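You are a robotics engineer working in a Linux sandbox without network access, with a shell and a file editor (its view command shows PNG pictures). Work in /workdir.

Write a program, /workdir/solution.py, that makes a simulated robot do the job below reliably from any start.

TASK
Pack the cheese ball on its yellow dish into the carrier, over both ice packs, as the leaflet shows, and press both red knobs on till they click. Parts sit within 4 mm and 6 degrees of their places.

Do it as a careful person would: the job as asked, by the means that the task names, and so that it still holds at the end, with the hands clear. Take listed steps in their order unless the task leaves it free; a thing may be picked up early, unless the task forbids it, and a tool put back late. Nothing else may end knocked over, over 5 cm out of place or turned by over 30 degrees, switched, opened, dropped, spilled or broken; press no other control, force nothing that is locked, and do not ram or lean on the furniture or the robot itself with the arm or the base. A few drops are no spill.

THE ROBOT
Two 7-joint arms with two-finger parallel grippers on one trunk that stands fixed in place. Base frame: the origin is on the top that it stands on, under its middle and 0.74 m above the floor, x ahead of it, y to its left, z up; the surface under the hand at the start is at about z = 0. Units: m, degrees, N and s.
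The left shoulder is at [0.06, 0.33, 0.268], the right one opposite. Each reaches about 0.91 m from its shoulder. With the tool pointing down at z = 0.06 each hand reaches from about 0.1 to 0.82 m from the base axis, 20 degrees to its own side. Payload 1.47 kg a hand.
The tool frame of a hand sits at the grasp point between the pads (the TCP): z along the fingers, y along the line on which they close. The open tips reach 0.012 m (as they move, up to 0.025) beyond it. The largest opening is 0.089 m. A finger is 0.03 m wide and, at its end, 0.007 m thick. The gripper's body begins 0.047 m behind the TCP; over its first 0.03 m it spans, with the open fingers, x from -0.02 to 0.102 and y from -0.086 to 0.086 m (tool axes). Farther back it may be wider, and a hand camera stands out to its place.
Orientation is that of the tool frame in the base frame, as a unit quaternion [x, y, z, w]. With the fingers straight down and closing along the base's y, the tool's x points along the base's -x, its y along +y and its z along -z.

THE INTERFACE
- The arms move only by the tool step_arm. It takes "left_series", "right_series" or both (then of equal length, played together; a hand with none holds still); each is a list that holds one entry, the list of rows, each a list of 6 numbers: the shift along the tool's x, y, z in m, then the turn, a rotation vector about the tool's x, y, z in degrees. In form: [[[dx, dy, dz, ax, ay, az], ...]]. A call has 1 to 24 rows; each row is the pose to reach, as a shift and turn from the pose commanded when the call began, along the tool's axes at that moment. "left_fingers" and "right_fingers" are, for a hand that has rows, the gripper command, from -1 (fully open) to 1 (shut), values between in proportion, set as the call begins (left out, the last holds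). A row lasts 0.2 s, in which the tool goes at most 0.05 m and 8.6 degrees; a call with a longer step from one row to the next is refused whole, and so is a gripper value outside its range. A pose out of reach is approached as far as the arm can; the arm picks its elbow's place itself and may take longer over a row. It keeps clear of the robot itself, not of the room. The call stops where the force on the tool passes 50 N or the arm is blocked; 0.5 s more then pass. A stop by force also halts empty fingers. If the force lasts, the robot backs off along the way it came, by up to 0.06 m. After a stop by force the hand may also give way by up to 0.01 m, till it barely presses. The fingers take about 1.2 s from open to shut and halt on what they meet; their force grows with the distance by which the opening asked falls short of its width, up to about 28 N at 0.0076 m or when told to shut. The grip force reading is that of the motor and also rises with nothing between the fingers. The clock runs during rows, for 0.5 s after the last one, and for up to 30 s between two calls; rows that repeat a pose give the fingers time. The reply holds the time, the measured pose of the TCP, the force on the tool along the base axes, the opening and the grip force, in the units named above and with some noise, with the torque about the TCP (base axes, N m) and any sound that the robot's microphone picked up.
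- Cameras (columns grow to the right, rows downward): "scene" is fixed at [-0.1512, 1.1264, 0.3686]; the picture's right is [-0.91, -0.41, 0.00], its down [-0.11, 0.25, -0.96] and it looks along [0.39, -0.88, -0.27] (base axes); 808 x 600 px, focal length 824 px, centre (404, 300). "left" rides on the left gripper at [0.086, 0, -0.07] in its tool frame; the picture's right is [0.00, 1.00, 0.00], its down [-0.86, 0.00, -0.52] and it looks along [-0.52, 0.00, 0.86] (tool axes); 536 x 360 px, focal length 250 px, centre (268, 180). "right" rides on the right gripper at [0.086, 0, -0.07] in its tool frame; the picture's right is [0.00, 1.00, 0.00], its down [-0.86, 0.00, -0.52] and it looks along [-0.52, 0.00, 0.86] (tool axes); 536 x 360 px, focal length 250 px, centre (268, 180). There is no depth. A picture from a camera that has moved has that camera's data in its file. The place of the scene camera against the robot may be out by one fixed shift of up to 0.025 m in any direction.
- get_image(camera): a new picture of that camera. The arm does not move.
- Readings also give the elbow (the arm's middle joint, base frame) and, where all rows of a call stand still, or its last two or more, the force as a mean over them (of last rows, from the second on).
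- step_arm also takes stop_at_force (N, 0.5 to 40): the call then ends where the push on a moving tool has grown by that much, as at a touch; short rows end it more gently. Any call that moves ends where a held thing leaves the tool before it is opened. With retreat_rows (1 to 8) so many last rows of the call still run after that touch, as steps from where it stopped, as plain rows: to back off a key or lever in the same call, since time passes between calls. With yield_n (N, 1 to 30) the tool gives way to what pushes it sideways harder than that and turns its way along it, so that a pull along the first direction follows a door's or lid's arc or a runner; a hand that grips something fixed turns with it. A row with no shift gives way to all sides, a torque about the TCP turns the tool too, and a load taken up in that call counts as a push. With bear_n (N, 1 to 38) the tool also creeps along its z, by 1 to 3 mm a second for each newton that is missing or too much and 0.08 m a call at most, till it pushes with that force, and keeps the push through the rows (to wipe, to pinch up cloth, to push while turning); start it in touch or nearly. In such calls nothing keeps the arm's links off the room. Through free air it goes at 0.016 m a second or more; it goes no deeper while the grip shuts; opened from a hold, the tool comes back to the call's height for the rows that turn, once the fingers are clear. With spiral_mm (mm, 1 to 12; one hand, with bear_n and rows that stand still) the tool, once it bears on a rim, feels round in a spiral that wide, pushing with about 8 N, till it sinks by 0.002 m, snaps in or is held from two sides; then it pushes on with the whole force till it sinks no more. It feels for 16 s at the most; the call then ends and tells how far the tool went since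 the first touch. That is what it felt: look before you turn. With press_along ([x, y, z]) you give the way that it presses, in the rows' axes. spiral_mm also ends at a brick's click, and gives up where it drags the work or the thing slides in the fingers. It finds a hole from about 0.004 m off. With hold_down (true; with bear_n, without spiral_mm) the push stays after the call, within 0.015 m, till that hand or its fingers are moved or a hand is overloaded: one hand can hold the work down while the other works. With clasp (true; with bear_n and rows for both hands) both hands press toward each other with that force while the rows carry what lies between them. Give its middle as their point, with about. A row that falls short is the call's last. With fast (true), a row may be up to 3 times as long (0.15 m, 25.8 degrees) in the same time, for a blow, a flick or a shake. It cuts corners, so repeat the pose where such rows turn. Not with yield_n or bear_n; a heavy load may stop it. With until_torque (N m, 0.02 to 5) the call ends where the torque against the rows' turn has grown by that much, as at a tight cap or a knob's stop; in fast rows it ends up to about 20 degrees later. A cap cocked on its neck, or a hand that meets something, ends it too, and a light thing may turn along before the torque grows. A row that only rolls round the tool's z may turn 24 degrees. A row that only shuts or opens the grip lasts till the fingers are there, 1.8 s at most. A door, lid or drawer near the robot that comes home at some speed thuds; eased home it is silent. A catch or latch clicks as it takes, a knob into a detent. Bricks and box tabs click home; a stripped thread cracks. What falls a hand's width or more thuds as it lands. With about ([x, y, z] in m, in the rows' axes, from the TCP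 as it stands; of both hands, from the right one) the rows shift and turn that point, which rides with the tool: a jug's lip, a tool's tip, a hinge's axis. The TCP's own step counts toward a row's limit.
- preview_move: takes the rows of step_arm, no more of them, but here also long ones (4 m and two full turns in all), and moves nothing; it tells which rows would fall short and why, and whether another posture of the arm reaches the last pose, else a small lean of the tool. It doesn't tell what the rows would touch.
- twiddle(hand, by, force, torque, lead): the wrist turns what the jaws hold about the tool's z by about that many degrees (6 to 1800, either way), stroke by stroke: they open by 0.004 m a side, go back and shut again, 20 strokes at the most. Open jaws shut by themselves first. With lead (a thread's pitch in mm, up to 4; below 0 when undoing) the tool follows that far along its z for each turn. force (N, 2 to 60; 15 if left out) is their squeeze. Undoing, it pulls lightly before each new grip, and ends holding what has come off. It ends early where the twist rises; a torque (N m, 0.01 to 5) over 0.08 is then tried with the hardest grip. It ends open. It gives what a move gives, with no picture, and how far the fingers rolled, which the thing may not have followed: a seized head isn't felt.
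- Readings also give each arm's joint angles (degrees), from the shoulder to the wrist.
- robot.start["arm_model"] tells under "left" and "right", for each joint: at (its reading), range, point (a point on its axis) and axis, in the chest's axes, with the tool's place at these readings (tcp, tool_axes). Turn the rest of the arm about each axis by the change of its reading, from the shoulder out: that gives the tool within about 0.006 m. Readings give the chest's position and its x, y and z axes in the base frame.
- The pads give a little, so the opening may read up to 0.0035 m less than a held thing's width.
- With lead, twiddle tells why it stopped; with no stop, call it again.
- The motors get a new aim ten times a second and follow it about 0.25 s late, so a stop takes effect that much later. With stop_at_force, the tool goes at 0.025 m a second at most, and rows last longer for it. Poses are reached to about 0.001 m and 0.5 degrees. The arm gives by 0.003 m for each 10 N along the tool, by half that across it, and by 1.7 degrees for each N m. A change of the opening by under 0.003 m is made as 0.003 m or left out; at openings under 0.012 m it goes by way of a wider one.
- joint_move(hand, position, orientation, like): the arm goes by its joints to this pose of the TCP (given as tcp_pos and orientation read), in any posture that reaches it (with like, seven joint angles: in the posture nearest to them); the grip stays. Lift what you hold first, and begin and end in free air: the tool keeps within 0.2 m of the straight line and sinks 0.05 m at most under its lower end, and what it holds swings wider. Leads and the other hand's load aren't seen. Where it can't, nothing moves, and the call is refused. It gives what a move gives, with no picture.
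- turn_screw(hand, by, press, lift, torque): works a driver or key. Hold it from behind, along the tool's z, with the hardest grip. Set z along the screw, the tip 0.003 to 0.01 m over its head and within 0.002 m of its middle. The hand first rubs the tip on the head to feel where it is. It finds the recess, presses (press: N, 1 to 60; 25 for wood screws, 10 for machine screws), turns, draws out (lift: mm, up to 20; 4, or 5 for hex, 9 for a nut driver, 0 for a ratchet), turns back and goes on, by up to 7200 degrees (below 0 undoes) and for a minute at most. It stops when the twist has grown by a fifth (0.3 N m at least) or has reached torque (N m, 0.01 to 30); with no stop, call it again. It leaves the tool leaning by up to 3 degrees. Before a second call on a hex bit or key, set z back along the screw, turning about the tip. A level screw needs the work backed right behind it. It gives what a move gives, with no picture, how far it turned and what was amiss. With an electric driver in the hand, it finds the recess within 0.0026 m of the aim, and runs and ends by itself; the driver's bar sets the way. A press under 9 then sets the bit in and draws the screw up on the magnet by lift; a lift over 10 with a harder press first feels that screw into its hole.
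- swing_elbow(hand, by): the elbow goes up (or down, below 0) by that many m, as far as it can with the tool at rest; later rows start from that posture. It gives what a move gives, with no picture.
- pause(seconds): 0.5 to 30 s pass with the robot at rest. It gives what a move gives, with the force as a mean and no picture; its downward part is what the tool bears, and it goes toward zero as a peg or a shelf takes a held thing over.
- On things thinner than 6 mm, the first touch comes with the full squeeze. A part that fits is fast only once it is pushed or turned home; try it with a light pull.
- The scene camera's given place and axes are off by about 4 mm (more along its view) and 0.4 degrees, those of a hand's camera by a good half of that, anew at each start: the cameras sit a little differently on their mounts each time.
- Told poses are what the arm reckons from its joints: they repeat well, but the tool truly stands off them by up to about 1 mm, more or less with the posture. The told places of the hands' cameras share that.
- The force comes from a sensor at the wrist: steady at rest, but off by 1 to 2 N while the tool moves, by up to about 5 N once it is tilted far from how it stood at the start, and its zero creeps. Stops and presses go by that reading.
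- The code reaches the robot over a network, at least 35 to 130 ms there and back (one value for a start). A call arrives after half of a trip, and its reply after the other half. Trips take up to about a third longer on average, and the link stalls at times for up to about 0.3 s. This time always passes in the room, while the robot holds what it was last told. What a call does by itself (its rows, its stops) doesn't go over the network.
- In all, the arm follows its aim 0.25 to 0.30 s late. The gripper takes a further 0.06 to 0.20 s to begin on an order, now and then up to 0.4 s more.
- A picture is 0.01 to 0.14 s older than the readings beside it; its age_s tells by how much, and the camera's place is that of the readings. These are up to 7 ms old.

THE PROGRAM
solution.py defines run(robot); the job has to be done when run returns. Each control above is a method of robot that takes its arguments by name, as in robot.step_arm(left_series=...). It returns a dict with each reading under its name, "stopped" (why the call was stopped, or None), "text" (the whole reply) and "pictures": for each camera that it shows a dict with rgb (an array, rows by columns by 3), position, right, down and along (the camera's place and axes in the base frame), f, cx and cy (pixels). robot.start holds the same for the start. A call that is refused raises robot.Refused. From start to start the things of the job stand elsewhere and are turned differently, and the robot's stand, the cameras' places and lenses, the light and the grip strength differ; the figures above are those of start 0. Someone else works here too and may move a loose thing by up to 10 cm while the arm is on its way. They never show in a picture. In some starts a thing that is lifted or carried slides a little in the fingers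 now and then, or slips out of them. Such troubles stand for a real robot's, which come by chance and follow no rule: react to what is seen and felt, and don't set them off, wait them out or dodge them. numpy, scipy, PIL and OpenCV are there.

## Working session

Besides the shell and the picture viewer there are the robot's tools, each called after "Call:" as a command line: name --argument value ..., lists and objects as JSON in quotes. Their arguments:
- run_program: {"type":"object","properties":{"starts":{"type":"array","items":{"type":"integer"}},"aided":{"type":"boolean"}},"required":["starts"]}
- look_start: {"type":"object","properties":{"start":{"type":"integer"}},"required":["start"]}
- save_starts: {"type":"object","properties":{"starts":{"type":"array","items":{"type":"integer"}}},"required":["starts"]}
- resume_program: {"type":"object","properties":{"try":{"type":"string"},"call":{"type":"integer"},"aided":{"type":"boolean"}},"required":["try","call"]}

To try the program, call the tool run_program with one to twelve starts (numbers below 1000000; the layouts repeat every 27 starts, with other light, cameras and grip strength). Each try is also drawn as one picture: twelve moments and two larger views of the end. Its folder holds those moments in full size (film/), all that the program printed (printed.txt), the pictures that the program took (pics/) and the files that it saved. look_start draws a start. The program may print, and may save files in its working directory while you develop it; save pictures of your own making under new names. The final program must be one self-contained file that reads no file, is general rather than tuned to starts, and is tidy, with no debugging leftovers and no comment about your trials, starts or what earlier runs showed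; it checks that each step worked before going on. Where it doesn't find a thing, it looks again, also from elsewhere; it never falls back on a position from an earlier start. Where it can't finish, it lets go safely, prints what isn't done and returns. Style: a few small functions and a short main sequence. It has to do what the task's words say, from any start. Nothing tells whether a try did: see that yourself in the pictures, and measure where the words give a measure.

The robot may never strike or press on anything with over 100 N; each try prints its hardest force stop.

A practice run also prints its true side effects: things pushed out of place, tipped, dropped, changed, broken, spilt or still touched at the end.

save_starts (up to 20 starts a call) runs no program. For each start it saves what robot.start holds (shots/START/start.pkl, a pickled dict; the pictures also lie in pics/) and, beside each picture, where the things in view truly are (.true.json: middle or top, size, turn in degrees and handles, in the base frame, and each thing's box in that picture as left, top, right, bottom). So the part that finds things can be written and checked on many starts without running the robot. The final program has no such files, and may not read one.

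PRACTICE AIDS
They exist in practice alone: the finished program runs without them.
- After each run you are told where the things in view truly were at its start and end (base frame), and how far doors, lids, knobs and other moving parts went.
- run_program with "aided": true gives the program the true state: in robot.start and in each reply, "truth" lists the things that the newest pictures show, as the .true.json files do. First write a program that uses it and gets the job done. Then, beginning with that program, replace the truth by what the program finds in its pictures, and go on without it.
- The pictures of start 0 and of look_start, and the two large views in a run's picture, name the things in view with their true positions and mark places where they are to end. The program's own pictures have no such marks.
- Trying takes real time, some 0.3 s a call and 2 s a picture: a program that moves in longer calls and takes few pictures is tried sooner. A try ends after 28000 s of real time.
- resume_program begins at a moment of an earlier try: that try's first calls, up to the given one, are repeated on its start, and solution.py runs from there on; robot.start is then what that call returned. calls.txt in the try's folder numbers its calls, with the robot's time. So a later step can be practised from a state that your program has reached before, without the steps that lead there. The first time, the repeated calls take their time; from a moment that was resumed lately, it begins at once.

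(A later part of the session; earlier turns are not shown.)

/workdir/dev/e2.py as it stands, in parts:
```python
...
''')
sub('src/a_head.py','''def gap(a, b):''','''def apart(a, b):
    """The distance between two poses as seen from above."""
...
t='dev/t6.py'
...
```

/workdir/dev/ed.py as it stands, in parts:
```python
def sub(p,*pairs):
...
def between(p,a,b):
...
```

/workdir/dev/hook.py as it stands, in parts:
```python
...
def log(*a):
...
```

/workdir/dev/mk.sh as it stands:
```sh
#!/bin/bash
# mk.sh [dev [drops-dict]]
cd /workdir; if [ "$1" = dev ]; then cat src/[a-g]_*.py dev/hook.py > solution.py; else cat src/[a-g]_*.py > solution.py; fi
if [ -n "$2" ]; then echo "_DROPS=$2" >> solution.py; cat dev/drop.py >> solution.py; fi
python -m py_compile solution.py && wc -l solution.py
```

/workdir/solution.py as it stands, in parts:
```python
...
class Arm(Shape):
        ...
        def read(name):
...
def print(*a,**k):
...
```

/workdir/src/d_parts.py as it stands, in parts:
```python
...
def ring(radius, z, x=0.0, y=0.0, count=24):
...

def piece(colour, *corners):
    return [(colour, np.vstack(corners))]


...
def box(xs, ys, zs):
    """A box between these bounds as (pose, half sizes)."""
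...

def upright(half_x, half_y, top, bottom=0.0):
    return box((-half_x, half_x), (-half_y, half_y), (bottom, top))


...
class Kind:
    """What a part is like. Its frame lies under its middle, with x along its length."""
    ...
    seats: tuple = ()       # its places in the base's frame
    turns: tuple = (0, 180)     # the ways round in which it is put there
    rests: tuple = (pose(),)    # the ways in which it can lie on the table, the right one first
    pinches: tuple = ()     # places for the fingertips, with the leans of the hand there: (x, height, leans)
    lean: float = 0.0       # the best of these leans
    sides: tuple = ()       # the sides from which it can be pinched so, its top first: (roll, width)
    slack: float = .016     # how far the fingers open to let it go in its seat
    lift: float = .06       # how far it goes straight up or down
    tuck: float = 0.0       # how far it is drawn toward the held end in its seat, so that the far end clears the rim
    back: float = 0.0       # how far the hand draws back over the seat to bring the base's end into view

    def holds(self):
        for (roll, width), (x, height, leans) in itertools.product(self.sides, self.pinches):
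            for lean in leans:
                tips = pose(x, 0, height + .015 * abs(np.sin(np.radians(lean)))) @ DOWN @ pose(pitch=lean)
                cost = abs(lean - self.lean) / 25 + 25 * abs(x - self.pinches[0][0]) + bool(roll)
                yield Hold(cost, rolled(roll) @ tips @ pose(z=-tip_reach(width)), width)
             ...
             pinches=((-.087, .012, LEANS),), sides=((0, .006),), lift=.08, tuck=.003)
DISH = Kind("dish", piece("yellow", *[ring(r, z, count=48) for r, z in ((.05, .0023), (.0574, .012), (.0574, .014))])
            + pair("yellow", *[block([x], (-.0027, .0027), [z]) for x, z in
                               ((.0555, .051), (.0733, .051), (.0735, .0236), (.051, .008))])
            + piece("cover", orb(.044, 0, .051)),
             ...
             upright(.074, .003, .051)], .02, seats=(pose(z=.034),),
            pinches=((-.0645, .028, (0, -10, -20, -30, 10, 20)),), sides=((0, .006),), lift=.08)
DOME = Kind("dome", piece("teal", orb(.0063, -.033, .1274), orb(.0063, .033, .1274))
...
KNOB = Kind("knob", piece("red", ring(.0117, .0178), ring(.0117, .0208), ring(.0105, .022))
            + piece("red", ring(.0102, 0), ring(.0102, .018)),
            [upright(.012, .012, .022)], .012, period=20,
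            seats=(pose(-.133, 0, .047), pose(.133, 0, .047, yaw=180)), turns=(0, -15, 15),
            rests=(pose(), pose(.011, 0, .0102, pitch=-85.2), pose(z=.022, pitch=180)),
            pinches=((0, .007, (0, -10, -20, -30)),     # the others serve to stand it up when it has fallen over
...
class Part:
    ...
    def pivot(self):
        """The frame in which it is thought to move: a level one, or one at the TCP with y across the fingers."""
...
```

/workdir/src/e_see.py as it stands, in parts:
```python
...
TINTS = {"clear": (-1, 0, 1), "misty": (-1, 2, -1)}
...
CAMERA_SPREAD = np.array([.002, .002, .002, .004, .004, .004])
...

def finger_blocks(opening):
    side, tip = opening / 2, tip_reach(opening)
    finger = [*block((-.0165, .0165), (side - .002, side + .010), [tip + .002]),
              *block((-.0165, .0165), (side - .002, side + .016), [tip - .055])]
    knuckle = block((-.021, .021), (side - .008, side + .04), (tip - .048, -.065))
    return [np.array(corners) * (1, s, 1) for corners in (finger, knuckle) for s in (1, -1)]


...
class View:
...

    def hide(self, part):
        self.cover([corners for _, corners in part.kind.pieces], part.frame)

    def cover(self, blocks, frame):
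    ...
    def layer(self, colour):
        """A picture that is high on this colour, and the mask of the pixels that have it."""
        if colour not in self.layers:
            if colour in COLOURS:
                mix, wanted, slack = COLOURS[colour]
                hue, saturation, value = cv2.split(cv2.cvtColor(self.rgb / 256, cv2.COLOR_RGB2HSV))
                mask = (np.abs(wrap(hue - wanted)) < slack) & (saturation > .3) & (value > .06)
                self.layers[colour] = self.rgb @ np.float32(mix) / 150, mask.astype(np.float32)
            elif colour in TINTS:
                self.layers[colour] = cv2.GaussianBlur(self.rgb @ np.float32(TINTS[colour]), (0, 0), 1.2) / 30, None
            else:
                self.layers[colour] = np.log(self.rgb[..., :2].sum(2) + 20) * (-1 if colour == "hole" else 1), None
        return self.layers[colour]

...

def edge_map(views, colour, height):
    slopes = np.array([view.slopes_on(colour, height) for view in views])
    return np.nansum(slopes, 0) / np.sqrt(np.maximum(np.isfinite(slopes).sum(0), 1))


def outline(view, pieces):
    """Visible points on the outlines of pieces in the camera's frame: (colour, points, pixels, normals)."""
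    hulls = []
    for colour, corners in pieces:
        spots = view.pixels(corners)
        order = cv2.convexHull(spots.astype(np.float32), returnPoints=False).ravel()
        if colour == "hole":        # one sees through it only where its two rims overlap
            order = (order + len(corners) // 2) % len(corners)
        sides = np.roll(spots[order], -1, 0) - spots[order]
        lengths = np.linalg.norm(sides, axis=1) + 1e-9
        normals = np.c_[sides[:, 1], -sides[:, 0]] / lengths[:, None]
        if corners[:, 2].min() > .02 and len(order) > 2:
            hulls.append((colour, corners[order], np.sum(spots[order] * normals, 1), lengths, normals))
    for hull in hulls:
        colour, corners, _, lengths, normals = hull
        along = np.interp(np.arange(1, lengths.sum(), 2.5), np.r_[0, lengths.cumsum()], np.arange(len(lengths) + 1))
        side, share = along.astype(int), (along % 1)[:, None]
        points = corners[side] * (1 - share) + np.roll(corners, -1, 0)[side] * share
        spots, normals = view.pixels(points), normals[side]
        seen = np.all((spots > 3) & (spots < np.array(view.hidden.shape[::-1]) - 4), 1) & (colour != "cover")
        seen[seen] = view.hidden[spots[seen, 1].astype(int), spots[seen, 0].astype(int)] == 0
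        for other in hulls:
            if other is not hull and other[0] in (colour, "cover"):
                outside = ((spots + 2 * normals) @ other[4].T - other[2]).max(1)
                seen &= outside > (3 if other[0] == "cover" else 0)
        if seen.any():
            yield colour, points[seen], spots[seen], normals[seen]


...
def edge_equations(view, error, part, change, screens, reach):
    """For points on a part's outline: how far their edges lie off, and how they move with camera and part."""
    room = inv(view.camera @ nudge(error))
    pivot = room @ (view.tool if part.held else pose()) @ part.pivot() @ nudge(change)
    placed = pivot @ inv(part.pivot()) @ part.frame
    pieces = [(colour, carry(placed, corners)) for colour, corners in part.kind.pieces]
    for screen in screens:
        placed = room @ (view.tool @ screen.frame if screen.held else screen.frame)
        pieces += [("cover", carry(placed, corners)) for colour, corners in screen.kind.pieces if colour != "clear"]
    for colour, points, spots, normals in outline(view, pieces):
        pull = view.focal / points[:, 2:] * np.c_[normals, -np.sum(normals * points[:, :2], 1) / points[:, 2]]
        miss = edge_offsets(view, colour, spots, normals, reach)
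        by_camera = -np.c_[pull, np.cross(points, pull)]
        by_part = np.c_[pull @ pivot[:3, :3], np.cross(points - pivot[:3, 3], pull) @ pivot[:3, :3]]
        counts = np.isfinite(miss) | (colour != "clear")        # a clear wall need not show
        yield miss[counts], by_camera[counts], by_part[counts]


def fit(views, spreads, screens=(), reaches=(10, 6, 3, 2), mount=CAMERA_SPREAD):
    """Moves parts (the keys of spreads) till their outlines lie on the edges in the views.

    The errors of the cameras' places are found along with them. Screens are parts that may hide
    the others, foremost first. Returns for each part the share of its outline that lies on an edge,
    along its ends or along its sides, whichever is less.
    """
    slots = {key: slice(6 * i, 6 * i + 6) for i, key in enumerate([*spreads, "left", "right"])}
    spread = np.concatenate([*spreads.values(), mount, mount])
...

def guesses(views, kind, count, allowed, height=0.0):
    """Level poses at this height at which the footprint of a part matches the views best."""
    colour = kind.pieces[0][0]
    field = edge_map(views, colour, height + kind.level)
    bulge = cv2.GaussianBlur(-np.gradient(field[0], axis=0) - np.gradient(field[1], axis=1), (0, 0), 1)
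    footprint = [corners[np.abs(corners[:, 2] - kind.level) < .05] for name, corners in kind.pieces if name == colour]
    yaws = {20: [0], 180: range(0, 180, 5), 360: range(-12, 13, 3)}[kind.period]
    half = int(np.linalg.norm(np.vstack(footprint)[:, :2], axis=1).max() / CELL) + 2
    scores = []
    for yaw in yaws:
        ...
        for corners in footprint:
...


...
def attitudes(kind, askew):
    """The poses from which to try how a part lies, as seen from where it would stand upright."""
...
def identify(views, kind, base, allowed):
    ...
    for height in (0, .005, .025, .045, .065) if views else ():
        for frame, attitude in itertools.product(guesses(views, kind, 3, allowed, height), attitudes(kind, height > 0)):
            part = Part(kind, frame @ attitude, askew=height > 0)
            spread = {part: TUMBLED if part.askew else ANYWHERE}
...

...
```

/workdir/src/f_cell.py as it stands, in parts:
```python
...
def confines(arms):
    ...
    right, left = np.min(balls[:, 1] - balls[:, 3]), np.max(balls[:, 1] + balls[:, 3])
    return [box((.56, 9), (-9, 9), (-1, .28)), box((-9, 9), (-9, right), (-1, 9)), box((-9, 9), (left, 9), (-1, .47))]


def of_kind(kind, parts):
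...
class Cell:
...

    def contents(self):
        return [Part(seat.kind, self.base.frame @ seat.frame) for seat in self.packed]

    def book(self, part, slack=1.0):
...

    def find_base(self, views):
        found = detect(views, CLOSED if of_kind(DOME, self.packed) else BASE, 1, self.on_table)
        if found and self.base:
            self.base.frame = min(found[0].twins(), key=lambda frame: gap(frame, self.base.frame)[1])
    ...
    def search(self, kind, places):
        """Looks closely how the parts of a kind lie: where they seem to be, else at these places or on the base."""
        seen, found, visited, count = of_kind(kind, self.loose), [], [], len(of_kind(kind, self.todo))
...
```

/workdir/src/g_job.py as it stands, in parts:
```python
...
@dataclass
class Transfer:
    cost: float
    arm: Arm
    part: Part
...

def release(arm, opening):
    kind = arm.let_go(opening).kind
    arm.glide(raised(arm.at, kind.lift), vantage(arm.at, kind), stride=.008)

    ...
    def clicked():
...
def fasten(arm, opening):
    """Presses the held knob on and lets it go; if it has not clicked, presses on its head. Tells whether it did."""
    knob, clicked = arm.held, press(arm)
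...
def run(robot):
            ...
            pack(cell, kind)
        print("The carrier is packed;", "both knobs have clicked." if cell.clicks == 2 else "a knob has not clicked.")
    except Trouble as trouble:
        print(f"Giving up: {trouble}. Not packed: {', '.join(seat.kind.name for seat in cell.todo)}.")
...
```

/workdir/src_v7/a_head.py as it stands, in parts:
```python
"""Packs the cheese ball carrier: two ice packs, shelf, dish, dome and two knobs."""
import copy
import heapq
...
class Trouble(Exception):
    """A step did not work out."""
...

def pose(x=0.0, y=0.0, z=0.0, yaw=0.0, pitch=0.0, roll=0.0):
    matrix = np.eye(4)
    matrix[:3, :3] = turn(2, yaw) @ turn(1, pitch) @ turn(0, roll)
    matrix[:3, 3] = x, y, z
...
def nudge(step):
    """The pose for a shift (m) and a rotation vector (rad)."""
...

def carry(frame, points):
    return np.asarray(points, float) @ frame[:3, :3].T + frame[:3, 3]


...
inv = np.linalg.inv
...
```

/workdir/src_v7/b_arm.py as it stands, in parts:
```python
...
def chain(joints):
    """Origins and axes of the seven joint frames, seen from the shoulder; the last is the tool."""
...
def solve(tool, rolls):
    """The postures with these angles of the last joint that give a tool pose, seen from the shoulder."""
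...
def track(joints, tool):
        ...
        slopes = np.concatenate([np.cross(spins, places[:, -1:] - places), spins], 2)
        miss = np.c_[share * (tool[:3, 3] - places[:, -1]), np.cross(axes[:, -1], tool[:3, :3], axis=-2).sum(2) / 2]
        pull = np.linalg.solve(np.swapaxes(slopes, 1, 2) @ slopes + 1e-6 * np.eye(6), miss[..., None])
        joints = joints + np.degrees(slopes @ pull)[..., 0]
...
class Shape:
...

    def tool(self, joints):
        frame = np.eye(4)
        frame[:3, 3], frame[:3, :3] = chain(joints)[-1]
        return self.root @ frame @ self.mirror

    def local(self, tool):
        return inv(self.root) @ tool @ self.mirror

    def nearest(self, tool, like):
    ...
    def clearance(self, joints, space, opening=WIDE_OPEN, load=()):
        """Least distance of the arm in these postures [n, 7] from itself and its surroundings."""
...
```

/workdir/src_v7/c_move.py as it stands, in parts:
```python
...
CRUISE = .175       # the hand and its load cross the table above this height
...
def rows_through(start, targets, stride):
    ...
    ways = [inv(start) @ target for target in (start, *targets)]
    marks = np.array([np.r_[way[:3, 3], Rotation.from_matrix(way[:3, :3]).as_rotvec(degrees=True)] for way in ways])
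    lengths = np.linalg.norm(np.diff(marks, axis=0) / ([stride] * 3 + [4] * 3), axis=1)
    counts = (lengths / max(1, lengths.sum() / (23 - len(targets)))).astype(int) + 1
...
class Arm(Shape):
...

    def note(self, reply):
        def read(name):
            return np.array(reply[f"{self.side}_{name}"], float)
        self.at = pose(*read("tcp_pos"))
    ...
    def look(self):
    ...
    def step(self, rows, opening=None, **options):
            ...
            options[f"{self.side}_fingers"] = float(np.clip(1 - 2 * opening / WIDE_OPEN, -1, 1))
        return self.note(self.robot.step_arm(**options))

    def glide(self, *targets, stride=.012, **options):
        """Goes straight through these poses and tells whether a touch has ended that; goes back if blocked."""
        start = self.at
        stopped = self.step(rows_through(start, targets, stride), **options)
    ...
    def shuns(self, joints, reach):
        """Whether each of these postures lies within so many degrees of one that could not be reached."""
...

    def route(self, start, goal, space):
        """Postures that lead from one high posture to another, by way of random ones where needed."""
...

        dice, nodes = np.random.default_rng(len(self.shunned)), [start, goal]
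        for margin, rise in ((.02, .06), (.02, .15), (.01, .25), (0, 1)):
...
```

```bash
cd /workdir && sed -i 's/(0, -10, -20, -30, 10, 20)),)/(0, -10, -20, -30, 10)),)/' src/d_parts.py && sed -i 's/^DISH.pinches=.*/DISH.pinches=((-.0645,.028,(10,)),)/' solution.py && grep -n "30, 10)" src/d_parts.py
```

```text
128:            pinches=((-.0645, .028, (0, -10, -20, -30, 10)),), sides=((0, .006),), lift=.08)
```

Call:
resume_program --try "031_start265" --call 147 --aided true

```text
start 265: the program ran to its end; ended at 303 s after 52 calls; force stops 0; side effects: none; picture: runs/035_start265/film.png
truly, at the start (base frame, m): carrier base middle [0.31, 0.058, 0.031], turned -179.0 degrees; ice pack middle [0.203, 0.282, 0.011], turned 148.0 degrees; ice pack middle [0.156, 0.523, 0.011], turned 40.0 degrees; carrier shelf middle [0.447, -0.253, 0.018], turned -22.0 degrees; cheese ball dish middle [0.111, -0.15, 0.047], turned 105.0 degrees; carrier dome middle [0.473, 0.503, 0.068], turned 49.0 degrees; locking knob middle [0.234, -0.269, 0.011], turned 177.0 degrees; locking knob middle [0.317, -0.082, 0.011], turned 66.0 degrees; leaflet middle [0.602, 0.095, 0.133], turned -90.0 degrees
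truly, at the end (base frame, m): carrier base middle [0.31, 0.057, 0.031], turned -179.0 degrees; ice pack middle [0.309, 0.096, 0.016], turned -179.0 degrees; ice pack middle [0.31, 0.018, 0.016], turned -179.0 degrees; carrier shelf middle [0.311, 0.057, 0.048], turned -179.0 degrees; cheese ball dish middle [0.31, 0.057, 0.081], turned -179.0 degrees; carrier dome middle [0.473, 0.503, 0.068], turned 49.0 degrees; locking knob middle [0.234, -0.269, 0.011], turned 177.0 degrees; locking knob middle [0.317, -0.082, 0.011], turned 66.0 degrees
```

```bash
cd /workdir && d=$(ls -d runs/* | tail -1); echo $d; grep -A60 "=====" $d/log.txt | grep -v " join \|get_im" | cut -c1-170 | head -40; for d in runs/031*; do awk '/===== dish/{f=1;l=$0} f&&/fingers.: 1.0/{print substr(l,1,40),substr(p,1,110); f=0} /step/{p=$0}' $d/log.txt; done
```

```text
runs/035_start265
===== dish left cost 2.86 lean 10 x -0.06 w 0.006 goal tilt 0 open 0.035 
===== dish left cost 2.86 lean 10 x -0.06 w 0.006 goal tilt 0 open 0.035 
18 248.1 step l [-0.0042, 0.1994, 0.6155] F [0.0, 0.0, -0.6] M [0.03, -0.01, 0.0] w 0.0348 0.0 {'left_fingers': 0.213} 
22 258.0 step l [0.1223, -0.2107, 0.1351] F [0.0, 0.2, -0.2] M [-0.03, -0.01, 0.0] w 0.0348 0.1 {'stop_at_force': 8} 
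  FIT0 dish share 0.98 moved [ 2.9 -3.9  0. ] [ 0. -0.  0.] err [-1.3  1.6  0. ] yaw 0.1 tilt 0.0/0
25 261.1 step l [0.1253, -0.2071, 0.085] F [-0.3, -0.1, 0.2] M [0.03, -0.04, 0.0] w 0.0348 0.1  
  FIT1 dish share 0.64 moved [-0.2 -0.4 -0. ] [ 0.  -0.  -0.1] err [-0.8  1.5  0. ] yaw 0.1 tilt 0.0/0
  FIT2 dish share 0.90 moved [ 0.3  0.1 -0. ] [ 0. -0.  0.] err [-1.   1.8  0. ] yaw 0.1 tilt 0.0/0
28 265.2 step l [0.1255, -0.2063, 0.055] F [0.0, 0.1, 0.2] M [-0.01, 0.0, 0.0] w 0.0348 0.1 {'stop_at_force': 8} 
29 267.0 step l [0.1257, -0.2059, 0.0558] F [0.2, 0.6, 2.9] M [0.06, 0.03, 0.01] w 0.0061 27.4 {'left_fingers': 1.0} 
32 271.1 step l [0.1255, -0.2065, 0.135] F [0.1, -0.3, -4.5] M [-0.22, -0.06, -0.01] w 0.0061 27.7  
35 278.7 step l [0.3673, 0.0576, 0.168] F [-0.3, -0.2, -4.4] M [0.04, -0.32, 0.0] w 0.0061 27.8 {'stop_at_force': 8} 
  FIT3 dish held share 1.00 moved [ 0.3 -0.  -0.1] [-0. -0. -0.] err [-0.9  0.1 -0.1] yaw 0.2 tilt 0.3/0
  FIT3 base share 0.60 moved [2.1 1.6 0. ] [-0. -0. -0.] err [-1.7 -0.4 -0.4] yaw -0.0 tilt 0.0/0
40 284.1 step l [0.3693, 0.0569, 0.1192] F [-0.3, -0.1, -4.8] M [0.03, -0.32, 0.0] w 0.0061 27.3 {'stop_at_force': 5} 
  FIT4 dish held share 1.00 moved [ 0.2  0.  -0.1] [ 0. -0.  0.] err [-0.7  0.   0.6] yaw -0.3 tilt 0.5/1
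  FIT4 base share 0.77 moved [0.2 0.5 0. ] [-0.  0.  0.] err [-1.5  0.1 -0.4] yaw -0.0 tilt 0.0/0
  FIT5 dish held share 1.00 moved [ 0.   0.  -0.1] [0. 0. 0.] err [-0.8  0.   0.5] yaw -0.3 tilt 0.5/1
  FIT5 base share 0.67 moved [-0.   0.1  0. ] [ 0.  0. -0.] err [-1.5  0.2 -0.4] yaw -0.0 tilt 0.0/0
43 289.6 step l [0.3702, 0.0582, 0.0896] F [-0.2, 0.3, -3.4] M [0.0, -0.24, -0.01] w 0.0061 28.2 {'stop_at_force': 5} ['stopped in row 19 (left hand): the force on the to
  LOWER dish above 0.6
44 291.0 step l [0.3699, 0.059, 0.0896] F [-0.1, -0.1, -0.2] M [0.03, -0.03, 0.0] w 0.022 0.0 {'left_fingers': 0.506} 
45 294.2 step l [0.3691, 0.0586, 0.1699] F [-0.2, 0.1, 0.3] M [0.0, -0.02, -0.01] w 0.022 0.0  
  FIT6 dish share 0.95 moved [ 0.2  0.2 -0.5] [ 0.  -0.3  0.1] err [-1.5 -0.  -0.3] yaw 0.1 tilt 0.3/0
  FIT6 base share 0.52 moved [-0.3 -0.3  0. ] [-0.  0. -0.] err [-1.8 -0.1 -0.3] yaw -0.1 tilt 0.0/0
===== dish left cost 0.58 lean -10 x -0. 166 252.8 step l [0.1675, -0.1327, 0.0549] F [0.0, -0.2, 0.5] M [0.04, -0.01, 0.01] w 0.0349 0.0 {'stop_at_for
===== dish right cost 0.56 lean -10 x -0 312 503.9 step r [0.2347, -0.5279, 0.0542] F [0.1, -0.5, 0.4] M [0.08, 0.02, -0.02] w 0.0353 0.0 {'stop_at_for
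===== dish right cost 0.56 lean -10 x -0 164 263.3 step r [0.1979, -0.0966, 0.0547] F [-0.3, -0.1, -0.1] M [0.01, -0.05, 0.01] w 0.0352 0.0 {'stop_at_f
===== dish right cost 0.57 lean -10 x -0 217 347.2 step r [0.199, -0.0927, 0.0541] F [-0.2, -0.4, -0.2] M [0.06, -0.04, 0.0] w 0.0348 0.0 {'stop_at_for
===== dish right cost 0.53 lean -10 x -0 179 274.3 step r [0.2558, -0.0497, 0.0549] F [0.0, -0.2, 0.5] M [0.04, -0.02, 0.0] w 0.0344 0.1 {'stop_at_forc
===== dish right cost 0.53 lean -10 x -0 168 260.2 step r [0.2778, -0.538, 0.0552] F [0.3, 0.5, -0.2] M [-0.05, 0.04, 0.01] w 0.0347 0.0 {'stop_at_forc
===== dish left cost 2.37 lean 0 x -0.06 213 327.0 step l [0.1272, -0.2103, 0.0528] F [-0.3, 0.0, 0.0] M [0.02, -0.06, 0.0] w 0.0348 0.1 {'stop_at_forc
===== dish left cost 0.56 lean -10 x -0. 341 561.6 step l [0.2069, -0.1088, 0.0557] F [-0.4, -0.1, 0.5] M [0.02, -0.06, 0.0] w 0.0347 0.0 {'stop_at_for
===== dish left cost 0.57 lean -10 x -0. 255 395.6 step l [0.3183, -0.222, 0.0551] F [-0.2, 0.1, 0.0] M [-0.04, -0.03, 0.0] w 0.0348 0.0 {'stop_at_forc
===== dish right cost 0.67 lean -10 x -0 221 366.9 step r [0.2942, -0.3742, 0.0549] F [-0.3, 0.1, 0.2] M [-0.03, -0.05, 0.0] w 0.0353 0.1 {'stop_at_for
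===== dish right cost 0.7 lean -10 x -0. 270 436.9 step r [0.291, -0.3587, 0.0546] F [-0.1, -0.2, 0.2] M [0.0, -0.02, -0.01] w 0.0353 0.1 {'stop_at_for
===== dish right cost 0.6 lean -10 x -0. 165 250.9 step r [0.2954, -0.4511, 0.0546] F [0.8, 0.3, 0.0] M [-0.03, 0.12, 0.01] w 0.0351 0.0 {'stop_at_forc
===== dish right cost 0.58 lean -10 x -0 214 323.5 step r [0.2986, -0.4554, 0.0548] F [0.4, -0.1, 0.3] M [0.02, 0.05, 0.01] w 0.0343 0.1 {'stop_at_forc
===== dish right cost 0.6 lean -10 x -0. 168 262.0 step r [0.2791, -0.0715, 0.0543] F [-0.4, 0.5, 0.3] M [-0.06, -0.04, 0.03] w 0.0353 0.0 {'stop_at_fo
===== dish left cost 0.55 lean -10 x -0. 172 263.7 step l [0.1949, -0.168, 0.0547] F [-0.1, -0.2, 0.1] M [0.02, -0.02, 0.01] w 0.0346 0.1 {'stop_at_for
```

```bash
cd /workdir && bash dev/mk.sh && awk 'length>115{print FILENAME":"FNR": "length}' src/*.py; python -m pyflakes solution.py 2>&1 | head; python - <<'E'
import ast,re
s=open('/workdir/solution.py').read(); t=ast.parse(s)
names=[n.name for n in ast.walk(t) if isinstance(n,(ast.FunctionDef,ast.ClassDef))]+[x.id for n in t.body if isinstance(n,ast.Assign) for x in n.targets if isinstance(x,ast.Name)]
print('unused',[n for n in set(names) if len(re.findall(r'\b'+n+r'\b',s))<2])
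import collections; print('dups',[n for n,c in collections.Counter(names).items() if c>1])
F=sorted(((n.end_lineno-n.lineno+1,n.name) for n in ast.walk(t) if isinstance(n,ast.FunctionDef)),reverse=True); print(len(F),F[:12])
print('nodoc',[n.name for n in ast.walk(t) if isinstance(n,(ast.FunctionDef,ast.ClassDef)) and not ast.get_docstring(n)])
E
```

```text
1507 solution.py
src/b_arm.py:86: 116
src/c_move.py:34: 116
src/c_move.py:161: 122
src/d_parts.py:73: 117
src/d_parts.py:122: 117
src/e_see.py:76: 116
src/e_see.py:113: 116
src/e_see.py:153: 116
src/e_see.py:209: 118
src/e_see.py:264: 120
src/f_cell.py:25: 118
src/f_cell.py:172: 116
src/g_job.py:286: 116
src/g_job.py:385: 118
python3.13: No module named pyflakes
unused []
dups ['beads', '__init__']
138 [(39, 'fit'), (33, 'route'), (27, 'outline'), (25, 'pick'), (24, 'solve'), (23, 'pack'), (21, 'shortest'), (21, 'place'), (20, 'guesses'), (20, 'close_views'), (19, 'overviews'), (16, 'edge_offsets')]
nodoc ['pose', 'carry', 'raised', 'tilt_of', 'yaw_of', 'wrap', 'in_range', 'ring', 'orb', 'block', 'piece', 'upright', 'tub', 'holes', 'tabs', 'finger_blocks', 'sample', 'edge_map', 'of_kind', 'Transfer', 'height_over', 'release', 'run', '__init__', 'tool', 'local', 'length', '__init__', 'note', 'load', 'look', 'step', 'set_fingers', 'shun', 'holds', 'boxes', 'middle', 'lies_over', '__init__', 'hide', 'cover', 'darkness', '__init__', 'contents', 'on_table', 'park', 'find_base', 'clicked', 'read', 'tilt', 'height', 'passable', 'new']
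```

```bash
cd /workdir && python - <<'E'
import sys; sys.path.insert(0,'dev')
from ed import *
sub('src/a_head.py',
'"""Packs the cheese ball carrier: two ice packs, shelf, dish, dome and two knobs."""\n',
'''"""Packs the cheese ball carrier in the leaflet's order: two ice packs, shelf, dish, dome and two knobs.

Each part takes one round: the hand cameras survey the table, an arm and a hold are chosen, the part is
taken up by sight, lowered into its seat by sight and feel, and checked there. Parts are found by fitting
their outlines to the edges in the pictures. After a mishap the round starts afresh with a closer look.
"""
''',
'''roll=0.0):
    matrix = np.eye(4)''','''roll=0.0):
    """A pose as a 4 x 4 matrix, from metres and degrees."""
    matrix = np.eye(4)''',
'''def carry(frame, points):
''','''def carry(frame, points):
    """Points that are given in a frame, as seen from outside it."""
''')

sub('src/b_arm.py',
'''        miss = np.c_[share * (tool[:3, 3] - places[:, -1]), np.cross(axes[:, -1], tool[:3, :3], axis=-2).sum(2) / 2]
''','''        twist = np.cross(axes[:, -1], tool[:3, :3], axis=-2).sum(2) / 2
        miss = np.c_[share * (tool[:3, 3] - places[:, -1]), twist]
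''',
'''    def tool(self, joints):
''','''    def tool(self, joints):
        """The tool's pose in the room for a posture."""
''',
'''    def local(self, tool):
''','''    def local(self, tool):
        """A tool pose as seen from the shoulder."""
''')

old=between('src/c_move.py','    def route(self, start, goal, space):','        dice, nodes =')
sub('src/c_move.py',old,'''    def steady(self, line, ends, rise):
        """Whether a held part stays about as level and as low along a line of postures as at the way's ends."""
        def worst(postures):
            place, axes = chain(postures)[-1]
            upward = axes[:, 2] @ (self.mirror @ self.held.frame)[:3, 2]
            return np.array([np.degrees(np.arccos(np.clip(upward.min(), -1, 1))), place[:, 2].max()])
        return not self.held or np.all(worst(line) <= worst(ends) + (35, rise))

    def route(self, start, goal, space):
        """Postures that lead from one high posture to another, by way of random ones where needed."""
        space = dict(space, solid=space["solid"] + [box((-9, 9), (-9, 9), (-1, CRUISE - .045))])
        ends, load, level = np.array([start, goal]), self.load, self.tool(start)
        tight = self.clearance(ends, space, self.opening, load) - .004

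        def passable(a, b):
            line = np.linspace(a, b, int(np.abs(b - a).max() / 3) + 2)
            away = np.abs(line[:, None] - ends).max(2)
            needed = np.minimum(np.min(tight + margin / 40 * away, 1), margin)
            return (self.steady(line, ends, rise) and not self.shuns(line[away.min(1) > 10], 5).any()
                    and np.all(self.clearance(line, space, self.opening, load) > needed))

''',
'''    marks = np.array([np.r_[way[:3, 3], Rotation.from_matrix(way[:3, :3]).as_rotvec(degrees=True)] for way in ways])
''','''    marks = [np.r_[way[:3, 3], Rotation.from_matrix(way[:3, :3]).as_rotvec(degrees=True)] for way in ways]
''',
'''    def note(self, reply):
''','''    def note(self, reply):
        """Takes in the readings, notices if the held part is gone, and tells why the call was stopped."""
''',
'''        return self.note(self.robot.step_arm(**options))
''','''        try:
            return self.note(self.robot.step_arm(**options))
        except self.robot.Refused as refusal:
            raise Trouble(f"the {self.side} arm refused a move: {refusal}") from None
''')

sub('src/d_parts.py',
'''def piece(colour, *corners):
''','''def piece(colour, *corners):
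    """The convex hull of these corners in one colour; a "cover" only hides what lies behind it."""
''',
'''def upright(half_x, half_y, top, bottom=0.0):
    return box((-half_x, half_x), (-half_y, half_y), (bottom, top))''','''def upright(half_x, half_y, top):
    return box((-half_x, half_x), (-half_y, half_y), (0, top))''',
"# how far it is drawn toward the held end in its seat, so that the far end clears the rim","# how far it is drawn toward the held end, so that the far end clears the rim",
'''DISH = Kind("dish", piece("yellow", *[ring(r, z, count=48) for r, z in ((.05, .0023), (.0574, .012), (.0574, .014))])
''','''DISH = Kind("dish",
            piece("yellow", *[ring(r, z, count=48) for r, z in ((.05, .0023), (.0574, .012), (.0574, .014))])
''')

old=between('src/e_see.py','def fit(views, spreads','def guesses(')
sub('src/e_see.py',old,'''def robust_step(misses, slopes, values, spread, reach):
    """The change of the unknowns that fits the edges best, with stray edges counting ever less."""
    step = np.zeros(len(values))
    for scale in np.geomspace(reach, max(reach / 5, .6), 5):
        weights = .2 / (1 + ((misses - slopes @ step) / scale) ** 2) ** 2
        step = np.linalg.solve(slopes.T @ (slopes * weights[:, None]) + np.diag(spread ** -2),
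                               slopes.T @ (weights * misses) - values / spread ** 2)
    return step


def share_on_edges(kind, misses, pulls):
    """The share of a part's outline that lies on an edge, along its ends or its sides, whichever is less."""
    hits = np.abs(misses) < np.maximum(1.3, .001 * np.linalg.norm(pulls, axis=1))
    ends = np.abs(pulls[:, 0]) > np.abs(pulls[:, 1])
    return min(hits.sum() / (12 if kind is KNOB else 50),
               *((hits[side].sum() + 3) / (side.sum() + 3) for side in (ends, ~ends)))


def fit(views, spreads, screens=(), reaches=(10, 6, 3, 2), mount=CAMERA_SPREAD):
    """Moves parts (the keys of spreads) till their outlines lie on the edges in the views.

    The errors of the cameras' places are found along with them. Screens are parts that may hide
    the others, foremost first. Returns for each part the share of its outline that lies on an edge.
    """
    slots = {key: slice(6 * i, 6 * i + 6) for i, key in enumerate([*spreads, "left", "right"])}
    spread = np.concatenate([*spreads.values(), mount, mount])
    values, shares = np.zeros(len(spread)), {}
    for reach in reaches:
        misses, slopes, owners = [np.zeros(0)], [np.zeros((0, len(values)))], []
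        for part, view in ((part, view) for part in spreads for view in (views[-1:] if part.held else views)):
            before = list(itertools.takewhile(lambda screen: screen is not part, screens))
            for miss, by_camera, by_part in edge_equations(view, values[slots[view.side]], part,
                                                           values[slots[part]], before, reach):
                misses.append(miss)
                slopes.append(np.zeros((len(miss), len(values))))
                slopes[-1][:, slots[part]], slopes[-1][:, slots[view.side]] = by_part, by_camera
                owners += [part] * len(miss)
        misses, slopes = np.nan_to_num(np.concatenate(misses), nan=1e4), np.vstack(slopes)
        step = robust_step(misses, slopes, values, spread, reach)
        values, misses = values + step, misses - slopes @ step
    for view in views:
        view.error = values[slots[view.side]]
    for part in spreads:
        part.frame = part.pivot() @ nudge(values[slots[part]]) @ inv(part.pivot()) @ part.frame
        own = np.array([owner is part for owner in owners], bool)
        shares[part] = share_on_edges(part.kind, misses[own], slopes[own, slots[part]][:, :3])
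    return shares


''',
'''def finger_blocks(opening):
''','''def finger_blocks(opening):
    """The corners of the fingers and their knuckles in the tool's frame."""
''',
'''    def hide(self, part):
''','''    def hide(self, part):
        """Leaves out the piece of the picture in which this part stands."""
''',
'''def edge_map(views, colour, height):
''','''def edge_map(views, colour, height):
    """A colour's edges on a level plane, from all views together."""
''',
'''                self.layers[colour] = cv2.GaussianBlur(self.rgb @ np.float32(TINTS[colour]), (0, 0), 1.2) / 30, None
            else:
                self.layers[colour] = np.log(self.rgb[..., :2].sum(2) + 20) * (-1 if colour == "hole" else 1), None
''','''                tint = self.rgb @ np.float32(TINTS[colour])
                self.layers[colour] = cv2.GaussianBlur(tint, (0, 0), 1.2) / 30, None
            else:
                light = np.log(self.rgb[..., :2].sum(2) + 20)
                self.layers[colour] = -light if colour == "hole" else light, None
''',
'''        along = np.interp(np.arange(1, lengths.sum(), 2.5), np.r_[0, lengths.cumsum()], np.arange(len(lengths) + 1))
''','''        marks = np.r_[0, lengths.cumsum()]
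        along = np.interp(np.arange(1, marks[-1], 2.5), marks, np.arange(len(marks)))
''',
'''        pieces += [("cover", carry(placed, corners)) for colour, corners in screen.kind.pieces if colour != "clear"]
''','''        pieces += [("cover", carry(placed, corners)) for name, corners in screen.kind.pieces if name != "clear"]
''',
'''    footprint = [corners[np.abs(corners[:, 2] - kind.level) < .05] for name, corners in kind.pieces if name == colour]
''','''    footprint = [corners[np.abs(corners[:, 2] - kind.level) < .05]
                 for name, corners in kind.pieces if name == colour]
''',
'''        for frame, attitude in itertools.product(guesses(views, kind, 3, allowed, height), attitudes(kind, height > 0)):
''','''        frames = guesses(views, kind, 3, allowed, height)
        for frame, attitude in itertools.product(frames, attitudes(kind, height > 0)):
''')

sub('src/f_cell.py',
'''    return [box((.56, 9), (-9, 9), (-1, .28)), box((-9, 9), (-9, right), (-1, 9)), box((-9, 9), (left, 9), (-1, .47))]
''','''    return [box((.56, 9), (-9, 9), (-1, .28)), box((-9, 9), (-9, right), (-1, 9)),
            box((-9, 9), (left, 9), (-1, .47))]
''',
'"""Looks closely how the parts of a kind lie: where they seem to be, else at these places or on the base."""','"""Looks closely how the parts of a kind lie: where they seem to be, at these places or on the base."""',
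'''    def contents(self):
''','''    def contents(self):
        """The packed parts, where they are in the room."""
''',
'''    def find_base(self, views):
''','''    def find_base(self, views):
        """Finds the base, keeping its ends as they were first named; tells whether it shows."""
''')

sub('src/g_job.py',
'''class Transfer:
''','''class Transfer:
    """One way to take a part from where it is to a goal."""
''',
'"""Presses the held knob on and lets it go; if it has not clicked, presses on its head. Tells whether it did."""','"""Presses the held knob on, then on its head if it has not clicked; tells whether it has."""',
'''def release(arm, opening):
''','''def release(arm, opening):
    """Lets the held part go and draws the hand up."""
''',
'''        print("The carrier is packed;", "both knobs have clicked." if cell.clicks == 2 else "a knob has not clicked.")
''','''        print("The carrier is packed." if cell.clicks == 2 else "All parts are in, but a knob has not clicked.")
''')
E
grep -n "upright(" src/d_parts.py | head -3; bash dev/mk.sh; awk 'length>115{print FILENAME":"FNR": "length}' src/*.py; python dev/t13.py | grep good; MODE=all timeout 400 python dev/t10.py 2 4 6 11 22 26 | cut -c1-200
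```

```text
41:def upright(half_x, half_y, top):
111:            [upright(.110, .085, .005)] + WALLS + [(pose(yaw=180) @ frame, half) for frame, half in WALLS], .03)
113:            [upright(.075, .0265, .022)], .012, seats=(pose(0, .04, .005), pose(0, -.04, .005)),
1543 solution.py
good base set 433 0.43(247) 0.5(243) 0.5(270) 0.53(240) 0.58(243)
good dish 54 0.48(240) 0.66(249) 0.7(265) 0.72(260) 0.74(266)
good dish held 44 0.89(243) 0.91(243) 0.96(264) 0.96(267) 0.96(268)
good dish set 22 0.86(250) 0.88(262) 0.88(270) 0.89(263) 0.91(248)
good dome 52 0.37(271) 0.48(271) 0.49(271) 0.68(271) 0.7(271)
good dome held 44 0.46(245) 0.46(248) 0.54(241) 0.62(247) 0.65(244)
good dome set 22 0.43(266) 0.45(268) 0.54(262) 0.54(267) 0.56(244)
good ice pack 116 0.68(260) 0.69(247) 0.75(270) 0.79(248) 0.79(260)
good ice pack held 95 0.63(260) 0.66(267) 0.67(262) 0.69(240) 0.69(247)
good ice pack set 47 0.44(263) 0.45(261) 0.62(262) 0.63(267) 0.64(247)
good knob 103 0.52(270) 0.57(270) 0.68(246) 0.75(246) 0.8(261)
good knob held 90 0.45(270) 0.5(243) 0.54(263) 0.56(248) 0.57(243)
good shelf 48 0.73(245) 0.77(248) 0.77(261) 0.77(262) 0.77(263)
good shelf held 46 0.58(271) 0.69(261) 0.76(243) 0.77(247) 0.78(262)
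good shelf set 23 0.56(271) 0.64(263) 0.71(262) 0.71(267) 0.72(261)
2 pack:r-0/0.7 pack:l20/2.7 helf:r-0/0.0 dish:r-10/0.7 dome:l10/0.1 knob:r-10/1.3 knob>T0:r-30/1.7 knob:l-10/0.9 30s
4 pack:r-0/0.3 pack:l10/0.9 helf:l-0/0.1 dish:l-10/0.6 dome:l10/0.1 knob:l-20/0.9 knob:l-30/5.2 13s
6 pack:l-0/0.1 pack:r-10/0.8 helf:r-0/0.2 dish:r-0/0.9 dome:l10/0.1 knob:r-20/1.3 knob>T0:r-20/1.5 knob:l-10/2.4 26s
11 pack:r-0/0.1 pack:r-0/0.1 helf:r-0/0.1 dish:r-10/0.5 dome:r10/0.1 knob:r-0/1.8 knob:r-0/3.4 10s
22 pack:r-10/0.5 pack:l-10/0.9 helf:l-0/0.1 dish:l10/2.3 dome:l10/0.0 knob:l-10/1.1 knob:l-10/1.8 14s
26 pack:r-0/0.1 pack:l-0/0.1 helf:r-0/0.0 dish:r-10/0.6 dome:l20/0.5 knob:l-20/1.0 knob:r-20/2.9 11s
```

```bash
cd /workdir && bash dev/mk.sh && grep -n "truth\|pickle\|open(" solution.py; rm -rf src_v8; cp -r src src_v8; cp solution.py sol_v8.txt
```

```text
1543 solution.py
```

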